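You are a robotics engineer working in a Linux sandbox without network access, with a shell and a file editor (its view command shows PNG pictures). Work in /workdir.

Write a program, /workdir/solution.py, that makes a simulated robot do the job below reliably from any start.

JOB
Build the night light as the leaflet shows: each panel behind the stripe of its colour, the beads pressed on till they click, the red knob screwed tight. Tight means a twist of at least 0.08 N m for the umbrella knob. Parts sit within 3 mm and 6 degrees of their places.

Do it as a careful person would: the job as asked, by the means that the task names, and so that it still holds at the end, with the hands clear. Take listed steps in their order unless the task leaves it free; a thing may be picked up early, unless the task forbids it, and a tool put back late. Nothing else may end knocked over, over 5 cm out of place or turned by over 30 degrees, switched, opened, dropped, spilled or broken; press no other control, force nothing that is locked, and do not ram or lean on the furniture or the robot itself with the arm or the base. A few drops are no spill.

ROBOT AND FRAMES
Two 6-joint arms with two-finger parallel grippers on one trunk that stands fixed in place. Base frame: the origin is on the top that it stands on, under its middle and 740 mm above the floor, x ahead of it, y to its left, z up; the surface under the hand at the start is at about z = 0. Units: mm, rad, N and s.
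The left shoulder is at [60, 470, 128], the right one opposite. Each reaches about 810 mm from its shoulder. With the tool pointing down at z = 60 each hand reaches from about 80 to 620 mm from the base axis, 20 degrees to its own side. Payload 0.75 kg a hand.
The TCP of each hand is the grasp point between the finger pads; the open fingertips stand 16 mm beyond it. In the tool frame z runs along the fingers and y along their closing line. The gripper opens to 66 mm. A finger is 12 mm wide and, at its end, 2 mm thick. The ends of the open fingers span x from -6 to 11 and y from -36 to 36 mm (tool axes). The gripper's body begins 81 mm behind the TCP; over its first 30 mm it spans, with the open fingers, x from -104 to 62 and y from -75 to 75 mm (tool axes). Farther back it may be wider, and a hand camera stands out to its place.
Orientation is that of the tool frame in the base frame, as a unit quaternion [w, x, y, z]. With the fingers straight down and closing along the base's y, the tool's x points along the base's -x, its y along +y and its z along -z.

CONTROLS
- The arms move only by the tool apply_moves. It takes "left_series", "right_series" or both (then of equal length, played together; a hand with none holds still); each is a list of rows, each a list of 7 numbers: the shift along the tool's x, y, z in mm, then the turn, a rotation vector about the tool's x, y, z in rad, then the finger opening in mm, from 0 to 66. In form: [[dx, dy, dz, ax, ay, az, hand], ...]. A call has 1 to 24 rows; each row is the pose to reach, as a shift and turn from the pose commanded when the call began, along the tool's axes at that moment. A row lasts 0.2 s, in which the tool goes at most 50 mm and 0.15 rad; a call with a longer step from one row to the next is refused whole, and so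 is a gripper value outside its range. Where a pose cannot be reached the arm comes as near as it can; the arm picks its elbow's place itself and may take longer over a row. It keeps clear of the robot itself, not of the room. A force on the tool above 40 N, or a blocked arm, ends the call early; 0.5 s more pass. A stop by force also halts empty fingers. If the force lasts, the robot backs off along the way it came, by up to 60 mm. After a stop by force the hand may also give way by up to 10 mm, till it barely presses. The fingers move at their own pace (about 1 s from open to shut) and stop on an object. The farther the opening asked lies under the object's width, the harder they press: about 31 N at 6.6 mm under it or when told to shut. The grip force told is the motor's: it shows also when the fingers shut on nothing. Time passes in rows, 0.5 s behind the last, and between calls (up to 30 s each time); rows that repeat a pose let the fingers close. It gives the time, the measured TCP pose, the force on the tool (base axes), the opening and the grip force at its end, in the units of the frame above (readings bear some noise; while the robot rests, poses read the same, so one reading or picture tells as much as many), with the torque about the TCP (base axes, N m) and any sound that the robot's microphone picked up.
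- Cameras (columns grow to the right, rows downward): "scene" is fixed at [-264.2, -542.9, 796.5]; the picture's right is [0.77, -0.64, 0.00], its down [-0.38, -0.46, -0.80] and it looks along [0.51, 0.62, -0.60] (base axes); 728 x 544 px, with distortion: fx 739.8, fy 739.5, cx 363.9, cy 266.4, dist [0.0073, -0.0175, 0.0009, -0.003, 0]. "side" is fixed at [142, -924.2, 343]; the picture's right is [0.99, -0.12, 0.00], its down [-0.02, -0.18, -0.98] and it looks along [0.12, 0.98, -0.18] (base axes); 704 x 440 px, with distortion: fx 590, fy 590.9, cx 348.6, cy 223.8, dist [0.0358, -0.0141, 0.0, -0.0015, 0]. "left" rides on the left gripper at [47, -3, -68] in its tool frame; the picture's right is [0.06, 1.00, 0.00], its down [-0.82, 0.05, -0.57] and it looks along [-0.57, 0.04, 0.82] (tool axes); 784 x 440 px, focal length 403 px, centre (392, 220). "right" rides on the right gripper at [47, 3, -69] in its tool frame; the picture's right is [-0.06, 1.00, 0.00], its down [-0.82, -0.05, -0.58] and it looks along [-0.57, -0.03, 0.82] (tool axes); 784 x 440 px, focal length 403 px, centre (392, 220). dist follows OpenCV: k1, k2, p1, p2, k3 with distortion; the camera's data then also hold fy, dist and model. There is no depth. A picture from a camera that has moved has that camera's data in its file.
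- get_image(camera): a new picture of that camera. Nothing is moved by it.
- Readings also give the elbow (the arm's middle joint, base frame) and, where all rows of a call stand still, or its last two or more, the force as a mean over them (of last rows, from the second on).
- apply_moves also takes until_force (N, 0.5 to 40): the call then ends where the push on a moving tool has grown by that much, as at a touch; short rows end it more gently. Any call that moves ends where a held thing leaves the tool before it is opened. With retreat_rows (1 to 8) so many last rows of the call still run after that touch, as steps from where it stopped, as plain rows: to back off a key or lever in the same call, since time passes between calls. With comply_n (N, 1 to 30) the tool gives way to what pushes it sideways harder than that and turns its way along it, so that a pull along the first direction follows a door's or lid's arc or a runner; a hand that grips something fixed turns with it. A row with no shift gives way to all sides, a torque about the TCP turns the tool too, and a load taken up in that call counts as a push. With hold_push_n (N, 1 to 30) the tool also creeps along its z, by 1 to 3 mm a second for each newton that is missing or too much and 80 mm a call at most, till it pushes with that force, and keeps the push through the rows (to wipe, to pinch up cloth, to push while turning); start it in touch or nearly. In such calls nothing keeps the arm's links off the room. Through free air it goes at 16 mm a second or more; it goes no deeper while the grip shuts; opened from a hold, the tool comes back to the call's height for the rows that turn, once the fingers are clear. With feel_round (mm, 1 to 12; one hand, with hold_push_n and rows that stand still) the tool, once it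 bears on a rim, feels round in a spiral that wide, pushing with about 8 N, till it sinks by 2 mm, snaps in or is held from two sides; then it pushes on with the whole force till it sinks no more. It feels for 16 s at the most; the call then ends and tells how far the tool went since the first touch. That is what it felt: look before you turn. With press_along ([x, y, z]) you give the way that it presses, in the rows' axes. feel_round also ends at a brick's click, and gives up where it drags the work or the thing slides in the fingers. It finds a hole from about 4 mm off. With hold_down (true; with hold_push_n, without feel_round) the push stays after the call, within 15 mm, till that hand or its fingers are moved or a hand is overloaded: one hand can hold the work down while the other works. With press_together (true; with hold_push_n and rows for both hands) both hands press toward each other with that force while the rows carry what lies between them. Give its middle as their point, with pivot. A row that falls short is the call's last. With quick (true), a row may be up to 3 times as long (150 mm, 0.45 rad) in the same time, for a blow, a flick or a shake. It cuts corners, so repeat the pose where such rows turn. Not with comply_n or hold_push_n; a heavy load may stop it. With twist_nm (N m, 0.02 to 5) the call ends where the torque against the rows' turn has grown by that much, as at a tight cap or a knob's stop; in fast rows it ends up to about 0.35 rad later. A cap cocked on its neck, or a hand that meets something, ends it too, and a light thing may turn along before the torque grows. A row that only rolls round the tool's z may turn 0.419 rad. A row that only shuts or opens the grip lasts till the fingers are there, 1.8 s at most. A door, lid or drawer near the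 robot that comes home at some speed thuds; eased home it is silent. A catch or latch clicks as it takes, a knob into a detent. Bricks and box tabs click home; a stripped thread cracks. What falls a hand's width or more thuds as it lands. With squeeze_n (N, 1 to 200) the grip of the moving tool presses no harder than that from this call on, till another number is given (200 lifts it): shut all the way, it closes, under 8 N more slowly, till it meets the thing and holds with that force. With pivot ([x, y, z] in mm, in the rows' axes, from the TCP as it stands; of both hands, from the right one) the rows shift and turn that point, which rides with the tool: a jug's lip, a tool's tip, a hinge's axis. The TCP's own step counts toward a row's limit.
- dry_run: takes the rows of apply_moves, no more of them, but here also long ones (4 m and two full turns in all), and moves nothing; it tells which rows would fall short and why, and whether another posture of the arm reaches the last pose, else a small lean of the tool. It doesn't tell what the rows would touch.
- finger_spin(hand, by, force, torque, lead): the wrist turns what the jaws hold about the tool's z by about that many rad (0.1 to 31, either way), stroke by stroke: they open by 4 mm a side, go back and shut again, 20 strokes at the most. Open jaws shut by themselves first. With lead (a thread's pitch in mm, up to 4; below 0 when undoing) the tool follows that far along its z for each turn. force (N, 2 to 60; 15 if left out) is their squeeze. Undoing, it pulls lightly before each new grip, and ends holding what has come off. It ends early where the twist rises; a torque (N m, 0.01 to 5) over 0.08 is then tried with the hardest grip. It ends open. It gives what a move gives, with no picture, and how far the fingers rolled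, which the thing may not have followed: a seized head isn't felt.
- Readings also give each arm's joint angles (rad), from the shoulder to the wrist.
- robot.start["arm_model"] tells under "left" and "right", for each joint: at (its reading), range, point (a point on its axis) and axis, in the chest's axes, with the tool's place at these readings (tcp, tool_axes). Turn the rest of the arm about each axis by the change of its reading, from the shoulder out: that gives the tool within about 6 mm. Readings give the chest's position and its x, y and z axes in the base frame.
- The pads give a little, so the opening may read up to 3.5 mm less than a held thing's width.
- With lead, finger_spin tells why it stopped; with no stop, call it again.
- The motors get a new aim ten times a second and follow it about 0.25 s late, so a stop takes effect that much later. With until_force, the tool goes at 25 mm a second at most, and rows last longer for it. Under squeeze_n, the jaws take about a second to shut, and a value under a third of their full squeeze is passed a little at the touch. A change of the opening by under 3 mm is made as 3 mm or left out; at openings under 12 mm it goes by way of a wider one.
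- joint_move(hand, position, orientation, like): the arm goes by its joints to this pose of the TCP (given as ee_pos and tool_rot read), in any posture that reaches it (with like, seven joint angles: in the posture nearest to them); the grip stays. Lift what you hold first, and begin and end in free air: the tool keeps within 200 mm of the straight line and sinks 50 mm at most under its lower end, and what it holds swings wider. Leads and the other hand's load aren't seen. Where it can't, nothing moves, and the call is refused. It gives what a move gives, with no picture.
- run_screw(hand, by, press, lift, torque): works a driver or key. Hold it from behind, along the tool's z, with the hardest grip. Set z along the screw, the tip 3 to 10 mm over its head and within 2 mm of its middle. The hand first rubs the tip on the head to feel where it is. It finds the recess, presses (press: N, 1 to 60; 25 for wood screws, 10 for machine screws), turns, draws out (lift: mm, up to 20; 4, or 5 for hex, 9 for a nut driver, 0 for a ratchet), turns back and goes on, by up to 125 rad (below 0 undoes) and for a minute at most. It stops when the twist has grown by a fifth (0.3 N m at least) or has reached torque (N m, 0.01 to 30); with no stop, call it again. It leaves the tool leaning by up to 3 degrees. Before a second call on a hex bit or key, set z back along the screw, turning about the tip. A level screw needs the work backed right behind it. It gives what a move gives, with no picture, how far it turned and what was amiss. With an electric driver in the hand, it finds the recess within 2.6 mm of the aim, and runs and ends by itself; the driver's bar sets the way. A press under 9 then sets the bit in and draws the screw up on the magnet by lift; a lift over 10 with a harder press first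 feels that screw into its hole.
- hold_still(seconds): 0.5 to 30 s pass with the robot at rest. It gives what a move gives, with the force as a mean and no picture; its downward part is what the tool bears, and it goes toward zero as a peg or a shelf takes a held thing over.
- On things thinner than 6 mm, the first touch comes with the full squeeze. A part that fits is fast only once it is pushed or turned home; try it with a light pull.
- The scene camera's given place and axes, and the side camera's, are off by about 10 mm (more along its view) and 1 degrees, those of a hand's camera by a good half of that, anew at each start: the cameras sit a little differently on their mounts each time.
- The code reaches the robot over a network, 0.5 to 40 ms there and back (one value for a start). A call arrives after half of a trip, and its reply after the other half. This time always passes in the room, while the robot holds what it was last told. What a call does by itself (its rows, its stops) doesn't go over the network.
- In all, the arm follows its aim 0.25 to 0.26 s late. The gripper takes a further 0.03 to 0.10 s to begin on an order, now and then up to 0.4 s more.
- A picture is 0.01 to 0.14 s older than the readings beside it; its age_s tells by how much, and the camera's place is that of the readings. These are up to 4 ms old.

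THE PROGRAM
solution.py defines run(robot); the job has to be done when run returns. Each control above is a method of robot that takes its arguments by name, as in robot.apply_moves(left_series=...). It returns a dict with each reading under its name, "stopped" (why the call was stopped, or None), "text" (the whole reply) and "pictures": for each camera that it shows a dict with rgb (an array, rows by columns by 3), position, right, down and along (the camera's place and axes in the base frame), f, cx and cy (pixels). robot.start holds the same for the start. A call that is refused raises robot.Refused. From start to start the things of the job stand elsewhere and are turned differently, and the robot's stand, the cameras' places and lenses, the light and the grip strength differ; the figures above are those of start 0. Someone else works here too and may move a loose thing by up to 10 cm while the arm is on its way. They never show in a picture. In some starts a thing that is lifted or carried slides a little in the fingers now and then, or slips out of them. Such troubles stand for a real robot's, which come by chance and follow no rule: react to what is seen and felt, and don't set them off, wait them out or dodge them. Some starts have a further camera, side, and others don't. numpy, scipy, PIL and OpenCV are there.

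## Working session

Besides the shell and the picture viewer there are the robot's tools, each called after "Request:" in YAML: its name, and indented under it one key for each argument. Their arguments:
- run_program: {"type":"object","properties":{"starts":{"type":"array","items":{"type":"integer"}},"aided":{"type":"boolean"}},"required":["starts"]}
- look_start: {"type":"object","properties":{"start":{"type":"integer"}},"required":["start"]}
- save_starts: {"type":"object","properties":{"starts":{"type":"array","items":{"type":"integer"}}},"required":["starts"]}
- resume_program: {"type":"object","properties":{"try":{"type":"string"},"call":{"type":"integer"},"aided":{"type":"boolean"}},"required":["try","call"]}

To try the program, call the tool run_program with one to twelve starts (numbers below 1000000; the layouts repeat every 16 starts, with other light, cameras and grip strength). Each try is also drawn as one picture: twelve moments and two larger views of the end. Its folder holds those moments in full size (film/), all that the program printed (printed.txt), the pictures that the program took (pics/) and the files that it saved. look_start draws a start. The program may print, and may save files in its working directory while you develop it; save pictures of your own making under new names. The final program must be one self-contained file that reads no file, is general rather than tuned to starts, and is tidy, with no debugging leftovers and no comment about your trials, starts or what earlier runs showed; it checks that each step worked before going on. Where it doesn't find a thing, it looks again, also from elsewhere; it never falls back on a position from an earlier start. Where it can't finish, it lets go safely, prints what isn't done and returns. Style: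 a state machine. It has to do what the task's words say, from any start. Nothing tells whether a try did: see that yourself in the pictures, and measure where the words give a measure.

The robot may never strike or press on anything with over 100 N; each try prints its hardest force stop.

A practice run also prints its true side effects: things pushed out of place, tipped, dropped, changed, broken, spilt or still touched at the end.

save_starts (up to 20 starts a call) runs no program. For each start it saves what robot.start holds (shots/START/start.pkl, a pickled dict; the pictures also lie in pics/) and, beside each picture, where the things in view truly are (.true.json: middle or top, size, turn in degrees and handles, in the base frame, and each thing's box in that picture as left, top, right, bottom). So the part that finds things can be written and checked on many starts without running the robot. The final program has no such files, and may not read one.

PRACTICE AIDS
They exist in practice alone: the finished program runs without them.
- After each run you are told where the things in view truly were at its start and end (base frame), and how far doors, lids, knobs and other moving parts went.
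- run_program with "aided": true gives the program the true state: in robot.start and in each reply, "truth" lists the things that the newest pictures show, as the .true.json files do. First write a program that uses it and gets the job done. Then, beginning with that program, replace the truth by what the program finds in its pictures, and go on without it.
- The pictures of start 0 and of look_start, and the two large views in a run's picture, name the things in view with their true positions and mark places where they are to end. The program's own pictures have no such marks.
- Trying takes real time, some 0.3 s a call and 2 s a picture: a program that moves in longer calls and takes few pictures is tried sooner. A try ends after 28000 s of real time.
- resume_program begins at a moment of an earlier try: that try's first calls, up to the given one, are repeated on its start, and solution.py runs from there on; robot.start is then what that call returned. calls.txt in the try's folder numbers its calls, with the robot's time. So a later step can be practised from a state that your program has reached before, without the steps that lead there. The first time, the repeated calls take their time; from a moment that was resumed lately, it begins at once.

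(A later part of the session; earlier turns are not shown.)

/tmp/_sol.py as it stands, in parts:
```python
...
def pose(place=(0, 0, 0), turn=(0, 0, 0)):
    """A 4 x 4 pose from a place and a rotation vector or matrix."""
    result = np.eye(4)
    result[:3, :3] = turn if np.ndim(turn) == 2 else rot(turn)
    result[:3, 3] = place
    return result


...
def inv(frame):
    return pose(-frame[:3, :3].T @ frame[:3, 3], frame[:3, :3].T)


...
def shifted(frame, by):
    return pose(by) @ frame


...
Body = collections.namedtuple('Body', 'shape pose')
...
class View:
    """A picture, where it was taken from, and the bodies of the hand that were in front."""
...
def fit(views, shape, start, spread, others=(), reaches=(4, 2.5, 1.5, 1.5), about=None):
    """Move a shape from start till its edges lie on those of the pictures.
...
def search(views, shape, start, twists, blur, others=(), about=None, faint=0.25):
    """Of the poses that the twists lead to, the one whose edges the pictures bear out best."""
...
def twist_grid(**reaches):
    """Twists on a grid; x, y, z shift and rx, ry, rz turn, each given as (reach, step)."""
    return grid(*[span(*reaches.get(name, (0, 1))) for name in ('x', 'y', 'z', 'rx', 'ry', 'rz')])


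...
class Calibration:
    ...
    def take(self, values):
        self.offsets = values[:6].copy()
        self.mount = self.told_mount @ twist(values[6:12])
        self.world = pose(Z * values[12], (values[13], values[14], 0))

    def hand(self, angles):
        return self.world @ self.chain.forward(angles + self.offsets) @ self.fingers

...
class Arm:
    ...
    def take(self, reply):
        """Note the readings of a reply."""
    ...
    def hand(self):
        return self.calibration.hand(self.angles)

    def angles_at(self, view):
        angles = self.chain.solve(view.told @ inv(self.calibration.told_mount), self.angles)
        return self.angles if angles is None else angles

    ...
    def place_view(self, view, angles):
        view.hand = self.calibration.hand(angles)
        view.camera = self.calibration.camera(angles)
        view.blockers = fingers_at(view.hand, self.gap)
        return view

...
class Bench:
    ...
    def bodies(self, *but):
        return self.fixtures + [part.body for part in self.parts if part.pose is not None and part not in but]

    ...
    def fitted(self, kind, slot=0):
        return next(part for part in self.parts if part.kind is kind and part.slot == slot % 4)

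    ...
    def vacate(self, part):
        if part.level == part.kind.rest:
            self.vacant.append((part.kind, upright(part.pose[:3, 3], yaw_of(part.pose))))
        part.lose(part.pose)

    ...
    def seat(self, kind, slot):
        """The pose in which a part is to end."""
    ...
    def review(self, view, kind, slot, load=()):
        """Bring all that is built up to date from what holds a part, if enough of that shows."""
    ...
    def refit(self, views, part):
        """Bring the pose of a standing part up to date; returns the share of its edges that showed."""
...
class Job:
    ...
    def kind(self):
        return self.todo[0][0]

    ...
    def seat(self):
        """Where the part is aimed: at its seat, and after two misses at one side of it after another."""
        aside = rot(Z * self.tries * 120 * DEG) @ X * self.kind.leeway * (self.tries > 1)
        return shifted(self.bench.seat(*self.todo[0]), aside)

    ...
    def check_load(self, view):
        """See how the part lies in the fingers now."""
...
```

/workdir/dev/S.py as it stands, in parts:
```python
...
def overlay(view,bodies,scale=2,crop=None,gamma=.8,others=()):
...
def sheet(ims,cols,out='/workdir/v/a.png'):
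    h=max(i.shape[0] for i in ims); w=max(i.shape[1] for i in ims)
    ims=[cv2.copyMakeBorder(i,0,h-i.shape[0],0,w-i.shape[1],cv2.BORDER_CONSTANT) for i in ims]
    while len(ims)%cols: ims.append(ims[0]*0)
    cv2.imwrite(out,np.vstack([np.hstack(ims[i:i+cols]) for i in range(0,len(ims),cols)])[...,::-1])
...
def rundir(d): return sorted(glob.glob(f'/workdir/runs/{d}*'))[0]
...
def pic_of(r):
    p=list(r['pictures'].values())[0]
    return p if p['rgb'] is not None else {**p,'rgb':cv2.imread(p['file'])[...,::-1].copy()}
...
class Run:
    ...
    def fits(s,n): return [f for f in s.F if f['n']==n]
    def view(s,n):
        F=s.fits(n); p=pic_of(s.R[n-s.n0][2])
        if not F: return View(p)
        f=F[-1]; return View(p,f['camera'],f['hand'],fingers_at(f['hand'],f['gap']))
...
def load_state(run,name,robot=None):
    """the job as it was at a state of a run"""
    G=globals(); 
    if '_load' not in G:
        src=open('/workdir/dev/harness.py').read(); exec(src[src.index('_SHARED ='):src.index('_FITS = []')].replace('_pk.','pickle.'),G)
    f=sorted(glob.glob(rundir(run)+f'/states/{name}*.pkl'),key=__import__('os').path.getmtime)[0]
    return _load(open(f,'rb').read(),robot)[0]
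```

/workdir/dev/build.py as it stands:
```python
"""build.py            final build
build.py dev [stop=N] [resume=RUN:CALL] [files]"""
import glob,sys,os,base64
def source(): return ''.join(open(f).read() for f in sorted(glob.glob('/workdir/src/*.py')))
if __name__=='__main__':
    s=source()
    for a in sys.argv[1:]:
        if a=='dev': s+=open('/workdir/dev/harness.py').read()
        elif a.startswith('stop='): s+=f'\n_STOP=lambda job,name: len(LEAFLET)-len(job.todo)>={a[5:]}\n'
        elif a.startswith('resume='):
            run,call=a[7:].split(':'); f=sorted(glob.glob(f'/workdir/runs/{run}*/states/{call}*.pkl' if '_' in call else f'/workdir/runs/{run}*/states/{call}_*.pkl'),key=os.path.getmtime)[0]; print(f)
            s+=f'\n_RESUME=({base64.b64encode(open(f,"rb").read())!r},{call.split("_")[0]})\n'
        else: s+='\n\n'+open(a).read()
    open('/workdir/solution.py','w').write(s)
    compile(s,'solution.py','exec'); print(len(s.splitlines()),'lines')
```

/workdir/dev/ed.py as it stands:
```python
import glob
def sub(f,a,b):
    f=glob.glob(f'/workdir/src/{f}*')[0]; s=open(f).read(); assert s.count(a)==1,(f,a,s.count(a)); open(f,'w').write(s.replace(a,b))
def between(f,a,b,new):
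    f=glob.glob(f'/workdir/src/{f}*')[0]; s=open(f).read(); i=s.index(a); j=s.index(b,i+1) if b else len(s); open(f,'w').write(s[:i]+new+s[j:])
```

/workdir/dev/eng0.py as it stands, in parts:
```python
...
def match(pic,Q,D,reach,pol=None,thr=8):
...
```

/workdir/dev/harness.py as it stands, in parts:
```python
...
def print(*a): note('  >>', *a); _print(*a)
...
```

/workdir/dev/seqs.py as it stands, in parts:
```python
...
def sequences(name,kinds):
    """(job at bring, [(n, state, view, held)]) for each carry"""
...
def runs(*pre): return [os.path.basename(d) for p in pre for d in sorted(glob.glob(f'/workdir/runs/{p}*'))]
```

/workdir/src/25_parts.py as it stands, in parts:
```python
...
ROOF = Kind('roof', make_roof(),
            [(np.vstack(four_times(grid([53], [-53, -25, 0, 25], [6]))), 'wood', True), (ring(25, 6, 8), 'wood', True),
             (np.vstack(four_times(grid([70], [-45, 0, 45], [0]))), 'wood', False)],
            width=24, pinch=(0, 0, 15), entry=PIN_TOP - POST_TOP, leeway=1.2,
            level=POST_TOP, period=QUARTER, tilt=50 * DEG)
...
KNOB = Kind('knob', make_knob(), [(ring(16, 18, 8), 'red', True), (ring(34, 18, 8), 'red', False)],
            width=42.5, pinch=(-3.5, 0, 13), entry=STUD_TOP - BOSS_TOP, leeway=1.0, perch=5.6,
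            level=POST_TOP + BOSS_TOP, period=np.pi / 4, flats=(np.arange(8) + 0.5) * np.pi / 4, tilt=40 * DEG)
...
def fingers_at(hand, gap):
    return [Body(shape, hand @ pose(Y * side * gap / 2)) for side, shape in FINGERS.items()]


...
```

```bash
cd /workdir/dev; export OMP_NUM_THREADS=1 OPENBLAS_NUM_THREADS=1; python3 - <<'EOF'
from ed import *
sub('25',"perch=5.6","perch=6.0")
EOF
cat > t59.py <<'EOF'
from seqs import *
import S
for name in sys.argv[1:]:
  for job,seq,end in sequences(name,['knob']):
    b=job.bench; F=[]; plain=S.fit; ims=[]
    def fit2(*a,**k): F.append(plain(*a,**k)); return F[-1]
    S.fit=fit2
    for n,st,v,held in seq:
        if held is None: continue
        before=b.fitted(ROOF).pose
        b.review(v,KNOB,0,[Body(KNOB.shape,v.hand@held)])
        print(name,n,st,'seat',b.seat(KNOB,0)[:3,3],'knob',(v.hand@held)[:3,3],*[(round(f.share,2),f.count,(f.pose[:3,3]-before[:3,3]).round(1)) for f in F[-2:]])
        ims.append(overlay(v,[(ROOF.shape,b.fitted(ROOF).pose,[Body(KNOB.shape,v.hand@held)]+b.bodies(b.fitted(ROOF)))],1))
    S.fit=plain; sheet(ims[:8],2); break
EOF
python3 t59.py 031_start93 031_start92
```

```text
031_start93 518 bring seat [295.14 191.01 129.2 ] knob [294.92 191.36 154.03] (np.float64(0.81), 84, array([ 0.2, -0.5, -0.3])) (np.float64(0.82), 84, array([ 0.2, -0.5, -0.3]))
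031_start93 521 line_up seat [294.82 190.86 128.97] knob [296.06 190.64 141.23] (np.float64(0.9), 70, array([-0.3, -0.2, -0.2])) (np.float64(0.9), 70, array([-0.3, -0.2, -0.2]))
031_start93 524 line_up seat [294.92 190.85 128.93] knob [295.64 189.94 141.25] (np.float64(0.89), 71, array([ 0.1,  0. , -0. ])) (np.float64(0.67), 75, array([-2.6, -0.1, -0. ]))
031_start93 527 line_up seat [294.84 190.91 129.05] knob [293.06 189.92 139.38] (np.float64(0.94), 66, array([-0.1,  0. ,  0.1])) (np.float64(0.94), 66, array([-0.1,  0. ,  0.1]))
031_start93 530 line_up seat [294.96 190.89 128.85] knob [290.29 190.5  140.54] (np.float64(1.0), 65, array([ 0.1, -0. , -0.2])) (np.float64(1.0), 65, array([ 0.1, -0. , -0.2]))
031_start93 532 insert seat [294.93 190.59 129.22] knob [289.21 190.9  136.94] (np.float64(1.0), 64, array([-0. , -0.3,  0.4])) (np.float64(1.0), 64, array([-0. , -0.3,  0.4]))
031_start93 534 insert seat [294.8  190.49 128.8 ] knob [289.01 190.76 136.36] (np.float64(1.0), 62, array([-0.1, -0.1, -0.4])) (np.float64(1.0), 62, array([-0.1, -0.1, -0.4]))
031_start93 538 line_up seat [295.09 190.91 128.88] knob [283.58 189.76 140.03] (np.float64(1.0), 69, array([0.3, 0.4, 0.1])) (np.float64(1.0), 69, array([0.3, 0.4, 0.1]))
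031_start93 541 line_up seat [295.11 190.87 129.01] knob [280.15 191.25 139.89] (np.float64(0.97), 78, array([ 0. , -0. ,  0.1])) (np.float64(0.97), 78, array([ 0. , -0. ,  0.1]))
031_start93 544 line_up seat [295.45 190.83 128.87] knob [277.35 192.04 140.25] (np.float64(0.94), 78, array([ 0.3, -0.1, -0.1])) (np.float64(0.94), 78, array([ 0.3, -0.1, -0.1]))
031_start93 547 line_up seat [295.31 190.72 129.01] knob [276.48 190.09 141.1 ] (np.float64(0.94), 79, array([-0.1, -0.1,  0.1])) (np.float64(0.94), 79, array([-0.1, -0.1,  0.1]))
031_start93 549 insert seat [295.37 190.85 128.76] knob [276.91 189.71 134.23] (np.float64(0.9), 78, array([ 0.1,  0.1, -0.3])) (np.float64(0.9), 78, array([ 0.1,  0.1, -0.3]))
031_start93 551 insert seat [295.03 190.77 129.16] knob [280.31 190.54 133.52] (np.float64(0.95), 75, array([-0.3, -0.1,  0.4])) (np.float64(0.95), 75, array([-0.3, -0.1,  0.4]))
031_start92 510 bring seat [312.19 189.88 129.12] knob [312.85 190.63 152.17] (np.float64(0.77), 83, array([ 0.3, -0.2,  0.2])) (np.float64(0.77), 83, array([ 0.3, -0.2,  0.2]))
031_start92 513 line_up seat [312.14 189.69 129.09] knob [312.53 190.05 141.16] (np.float64(0.86), 64, array([-0. , -0.2, -0. ])) (np.float64(0.7), 67, array([-1.9, -0.2, -0. ]))
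031_start92 516 line_up seat [311.98 189.7  129.2 ] knob [310.14 189.05 140.5 ] (np.float64(0.88), 65, array([-0.2,  0. ,  0.1])) (np.float64(0.88), 65, array([-0.2,  0. ,  0.1]))
031_start92 519 line_up seat [312.17 189.85 128.82] knob [307.92 190.45 139.89] (np.float64(1.0), 58, array([ 0.2,  0.2, -0.4])) (np.float64(1.0), 58, array([ 0.2,  0.2, -0.4]))
031_start92 522 line_up seat [311.89 189.78 129.23] knob [305.23 189.52 141.48] (np.float64(1.0), 63, array([-0.3, -0.1,  0.4])) (np.float64(1.0), 63, array([-0.3, -0.1,  0.4]))
031_start92 524 insert seat [312.32 189.71 129.29] knob [304.09 189.32 136.92] (np.float64(1.0), 66, array([ 0.4, -0.1,  0.1])) (np.float64(1.0), 66, array([ 0.4, -0.1,  0.1]))
031_start92 526 insert seat [312.18 189.52 129.16] knob [302.88 189.32 134.38] (np.float64(1.0), 66, array([-0.1, -0.2, -0.1])) (np.float64(1.0), 66, array([-0.1, -0.2, -0.1]))
```

View /workdir/v/a.png

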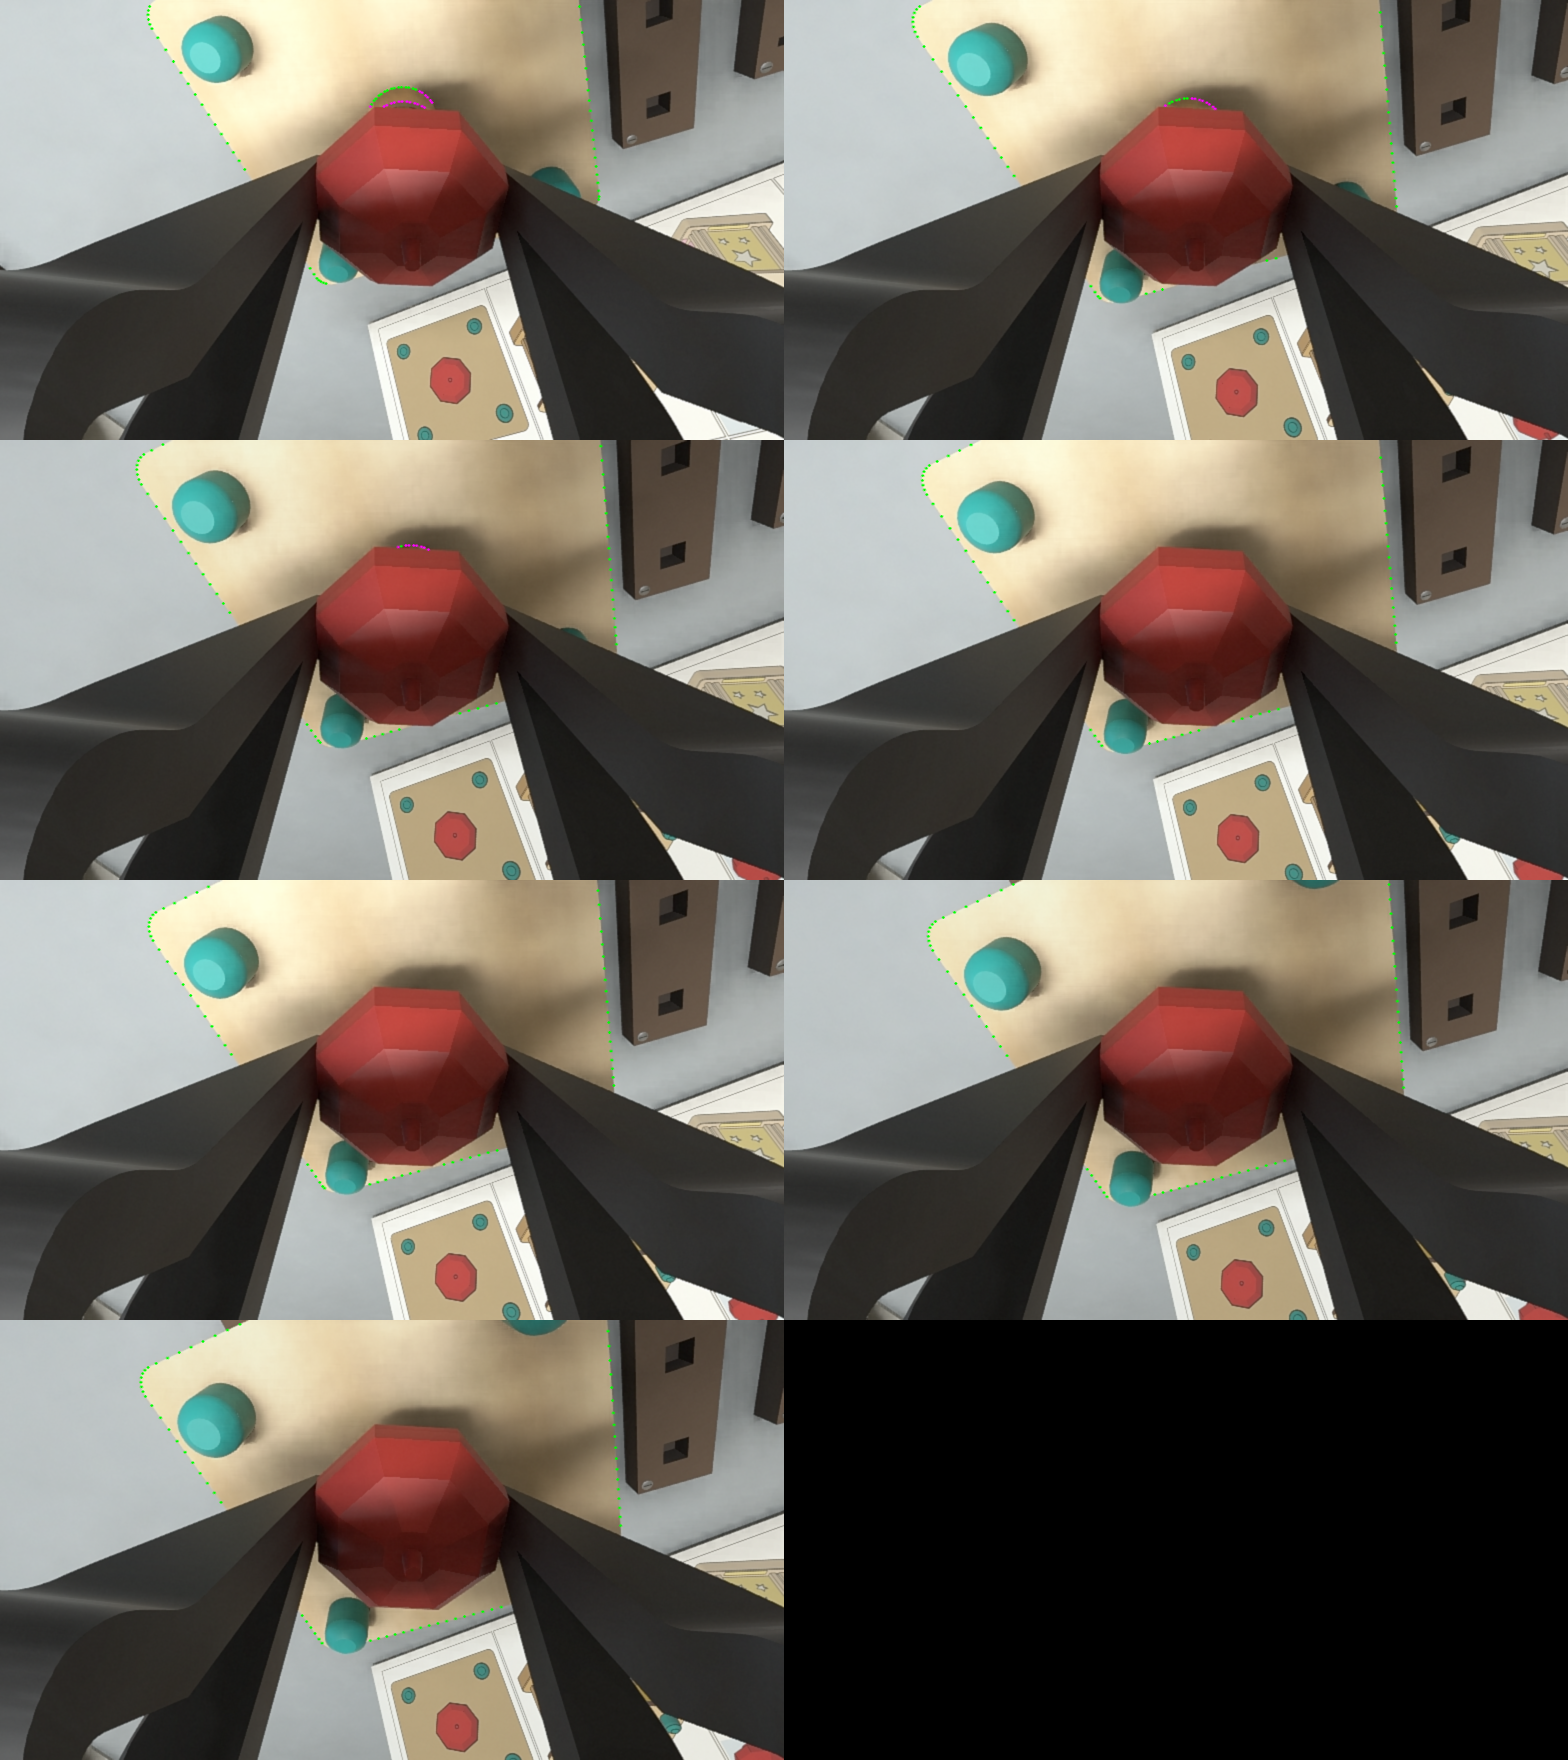

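```bash
cd /workdir/dev; export OMP_NUM_THREADS=1 OPENBLAS_NUM_THREADS=1; cat > t60.py <<'EOF'
from seqs import *
import S
name=sys.argv[1]
T=[l.split() for l in open(rundir(name)+'/trace.txt') if l.startswith('== ')]
S_=[k for k,t in enumerate(T) if t[4]=='screw']
k=max(k for k,t in enumerate(T[:S_[0]]) if t[4]=='take'); job=load_state(name,f'{T[k][1]}_take'); r=Run(name); arm=job.arm; b=job.bench; part=job.part; ims=[]
F=[]; plain=S.fit
def fit2(*a,**k): F.append(plain(*a,**k)); return F[-1]
S.fit=fit2
for n in range(int(T[k][1])+1,int(T[S_[0]][1])+1):
    call,kw,rep=r.R[n-r.n0]
    if isinstance(rep,tuple): continue
    if call!='get_image': arm.take(rep); continue
    v=View(pic_of(rep)); arm.angles=arm.angles_at(v); arm.place_view(v,arm.angles); st=[x for x in T if int(x[1])<n][-1][4]
    if job.held is None and arm.gap>50: b.refit([v],part); z=part.pose[2,3]; continue
    if job.held is None:
        held=inv(v.hand)@part.pose; job.held=shifted(held,-Y*held[1,3]); b.vacate(part)
    job.check_load(v); before=b.fitted(ROOF).pose
    if st!='take':
        b.review(v,KNOB,0,job.load)
        print(name,n,st,'seat',b.seat(KNOB,0)[:3,3],'knob',(v.hand@job.held)[:3,3],*[(round(float(f.share),2),f.count,(f.pose[:3,3]-before[:3,3]).round(1)) for f in F[-2:]])
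        ims.append(overlay(v,[(ROOF.shape,b.fitted(ROOF).pose,job.load+b.bodies(b.fitted(ROOF)))],1.5,(100,0,640,320)))
sheet(ims[:4],2)
EOF
python3 t60.py 031_start92
```

```text
031_start92 550 bring seat [300.49 189.4  129.26] knob [299.04 189.85 153.54] (0.45, 83, array([ 0.2, -0.1, -0.2])) (0.45, 83, array([ 0.2, -0.1, -0.2]))
031_start92 553 line_up seat [300.49 189.4  129.26] knob [299.42 189.44 141.98] (0.41, 71, array([-0.3, -0.2, -0.4])) (0.44, 75, array([-2.6, -0.2, -0.4]))
031_start92 555 insert seat [300.49 189.4  129.26] knob [299.96 190.28 135.5 ] (0.41, 68, array([ 0.3,  0. , -0.3])) (0.42, 78, array([-3.2, -0.1, -0.3]))
031_start92 557 insert seat [300.49 189.4  129.26] knob [299.78 190.33 134.89] (0.43, 67, array([ 1.3, -0. , -0. ])) (0.42, 67, array([ 2.9,  0.1, -0.1]))
```

View /workdir/v/a.png

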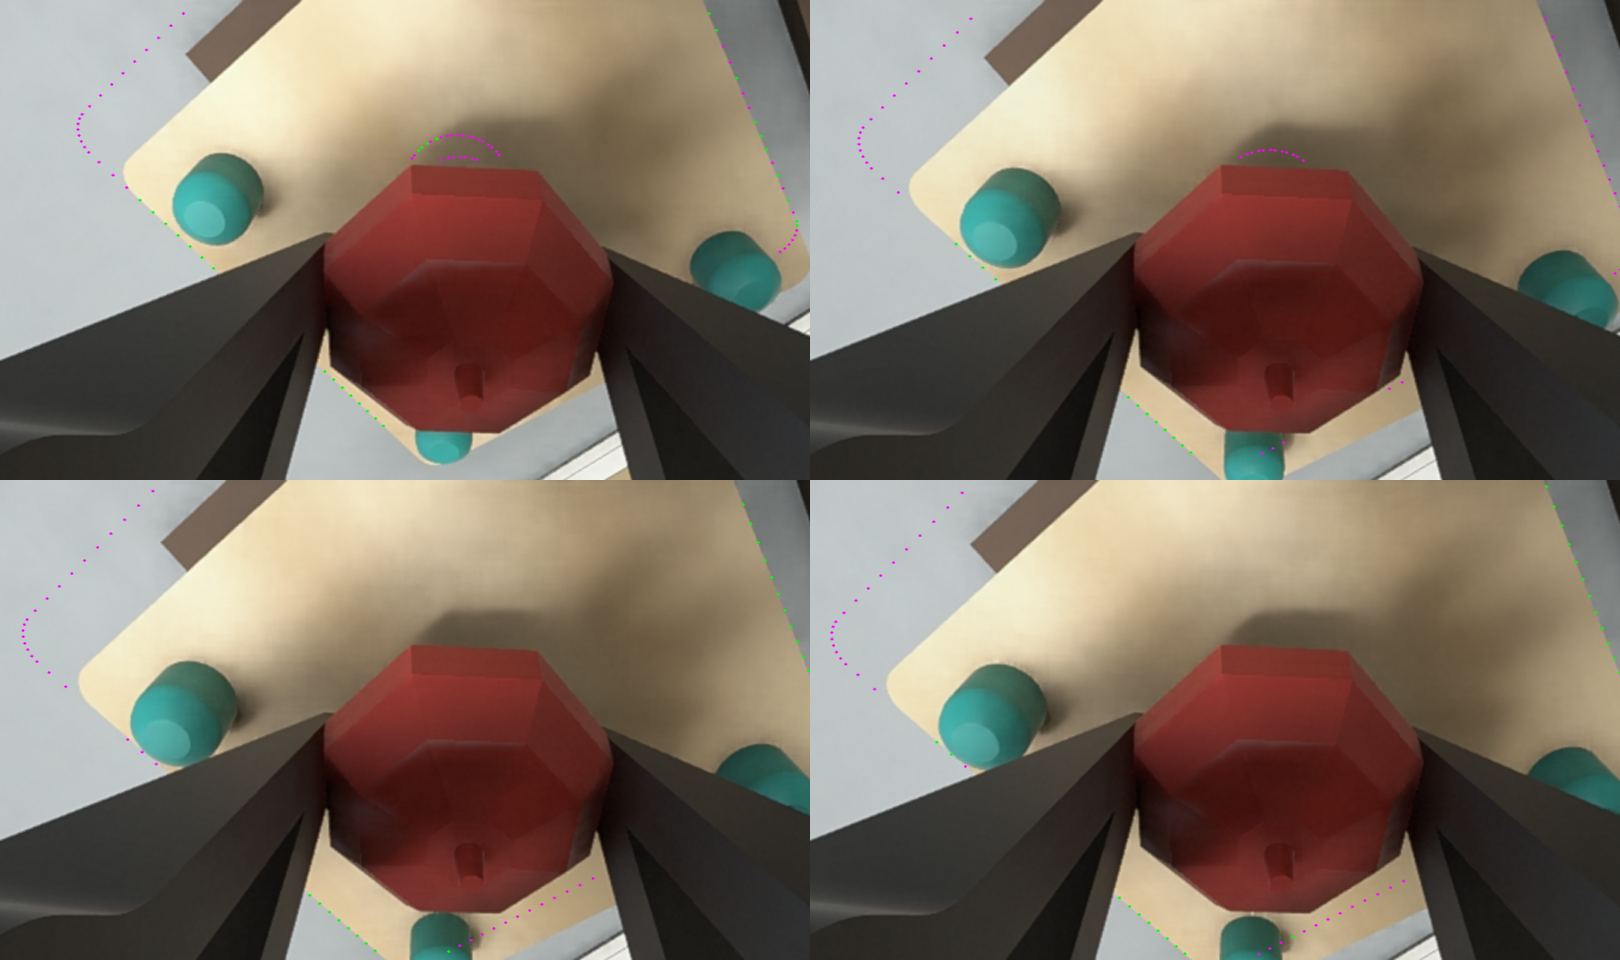

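```bash
cd /workdir/dev; export OMP_NUM_THREADS=1 OPENBLAS_NUM_THREADS=1; cat > e4.py <<'EOF'
from ed import *
between('60',"        aside = search([view], shape, start","        if found.share < 0.55 or found.count < 30:",'''
        def within(reach):
            guess = search([view], shape, start, twist_grid(x=(reach, 0.8), y=(reach, 0.8)), 1.5, others)
            return fit([view], shape, guess, [1.5, 1.5, 0.8, 0.004, 0.004, 0.006], others, (5, 3, 2, 1.5))

        found = within(0)
        if found.share < 0.9 and (aside := within(2.4)).share > found.share + 0.05:
            found = aside
        if found.share < 0.55 and (far := within(16)).share > 0.75:
            found = far
''')
EOF
python3 e4.py; python3 t60.py 031_start92; cat > t61.py <<'EOF'
# every review of the recorded runs, from the recorded estimate: when is the wide search taken?
from seqs import *
import S
half=int(sys.argv[1]); F=[]; plain=S.fit
def fit2(*a,**k): F.append(plain(*a,**k)); return F[-1]
S.fit=fit2; total=0
for name in runs(*sys.argv[2:])[half::2]:
    T=[l.split() for l in open(rundir(name)+'/trace.txt') if l.startswith('== ')]; r=Run(name)
    for l in open(rundir(name)+'/trace.txt'):
        q=re.match(r'\s+fit#(\d+) review (\w+) v1 s([\d.]+) n(\d+)',l)
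        if not q: continue
        total+=1
        if float(q[3])>=.6 or int(q[4])<5: continue
        n=int(q[1]); t=[x for x in T if int(x[1])<n][-1]; job=load_state(name,f'{t[1]}_{t[4]}'); v=r.view(n)
        H=[f for f in r.fits(n) if f['name']==job.kind.name and np.allclose(f['hand'],np.eye(4),atol=1e-6)]
        G=[f for f in r.fits(n) if not np.allclose(f['hand'],np.eye(4),atol=1e-6)][0]
        v=View(pic_of(r.R[n-r.n0][2]),G['camera'],G['hand'],fingers_at(G['hand'],G['gap']))
        load=[Body(job.kind.shape,v.hand@H[0]['pose'])] if H else []; s0=job.bench.seat(*job.todo[0])[:3,3]; F.clear()
        job.bench.review(v,*job.todo[0],load); d=job.bench.seat(*job.todo[0])[:3,3]-s0
        print(name,n,*t[4:],[(round(float(f.share),2),f.count) for f in F],d,'WIDE' if len(F)==3 and F[-1].share>.75 else '',flush=True)
print(total)
EOF
python3 t61.py 0 024 025 028 031 > /tmp/a0 & python3 t61.py 1 024 025 028 031 > /tmp/a1; wait; cat /tmp/a0 /tmp/a1 | wc -l; grep -h WIDE /tmp/a0 /tmp/a1; cat /tmp/a0 /tmp/a1 | grep -v WIDE | awk '{print $1,$3,$4}' | sort | uniq -c | sort -k1nr | head -40
```

```text
031_start92 550 bring seat [312.33 189.54 129.11] knob [299.04 189.85 153.54] (0.45, 83, array([ 0.2, -0.1, -0.2])) (0.82, 87, array([11.9,  0.2, -0.2]))
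031_start92 553 line_up seat [312.16 189.51 128.94] knob [299.42 189.44 141.98] (0.73, 256, array([-311.8, -189.6,  -87.6])) (1.0, 73, array([-0.2, -0. , -0.2]))
031_start92 555 insert seat [312.43 189.64 129.08] knob [299.96 190.28 135.5 ] (0.76, 256, array([-311.6, -189.6,  -87.4])) (1.0, 73, array([0.3, 0.2, 0.1]))
031_start92 557 insert seat [312.44 189.6  129.28] knob [299.78 190.33 134.89] (0.75, 256, array([-311.8, -189.8,  -87.5])) (1.0, 73, array([ 0. , -0.1,  0.2]))
183
024_start56 332 inspect pink panel 3 [(0.39, 495), (0.53, 504), (0.79, 507)] [ 3.63 -0.76 -0.03] WIDE
031_start92 550 bring knob 0 [(0.42, 91), (0.42, 91), (0.82, 87)] [11.85  0.15 -0.16] WIDE
031_start92 553 line_up knob 0 [(0.4, 75), (0.42, 80), (0.75, 85)] [11.66  0.12 -0.34] WIDE
     80 031_start89 line_up blue
     12 025_start62 bring roof
      7 028_start82 insert yellow
      6 025_start62 insert pink
      6 031_start89 bring blue
      5 024_start56 insert roof
      4 025_start70 insert yellow
      3 025_start66 line_up bead
      3 028_start74 insert roof
      3 031_start92 insert knob
      3 031_start93 line_up knob
      2 024_start52 insert yellow
      2 025_start62 insert yellow
      2 025_start65 insert yellow
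      2 025_start71 line_up knob
      2 028_start81 insert pink
      2 031_start93 insert knob
      1 024_start46 bring roof
      1 024_start46 insert roof
      1 024_start47 insert yellow
      1 024_start47 line_up knob
      1 024_start51 insert blue
      1 024_start56 inspect roof
      1 024_start58 insert blue
      1 024_start58 insert yellow
      1 024_start59 insert pink
      1 024_start60 insert yellow
      1 025_start62 bring pink
      1 025_start62 inspect pink
      1 025_start62 inspect yellow
      1 025_start62 line_up pink
      1 025_start63 insert blue
      1 025_start63 inspect roof
      1 025_start65 insert roof
      1 025_start66 insert bead
      1 025_start66 insert roof
      1 025_start66 insert yellow
      1 025_start67 inspect roof
      1 025_start68 insert roof
      1 025_start71 insert knob
```

```bash
cd /workdir/dev; export OMP_NUM_THREADS=1 OPENBLAS_NUM_THREADS=1; (python3 mock.py 3 2>&1 | tail -4) & (python3 mock.py 9 2>&1 | tail -4); wait; python3 build.py dev; cp -r ../src ../keep/src_033
```

```text
3 0 rows 987 32s []
9 0 rows 990 33s []
2071 lines
```

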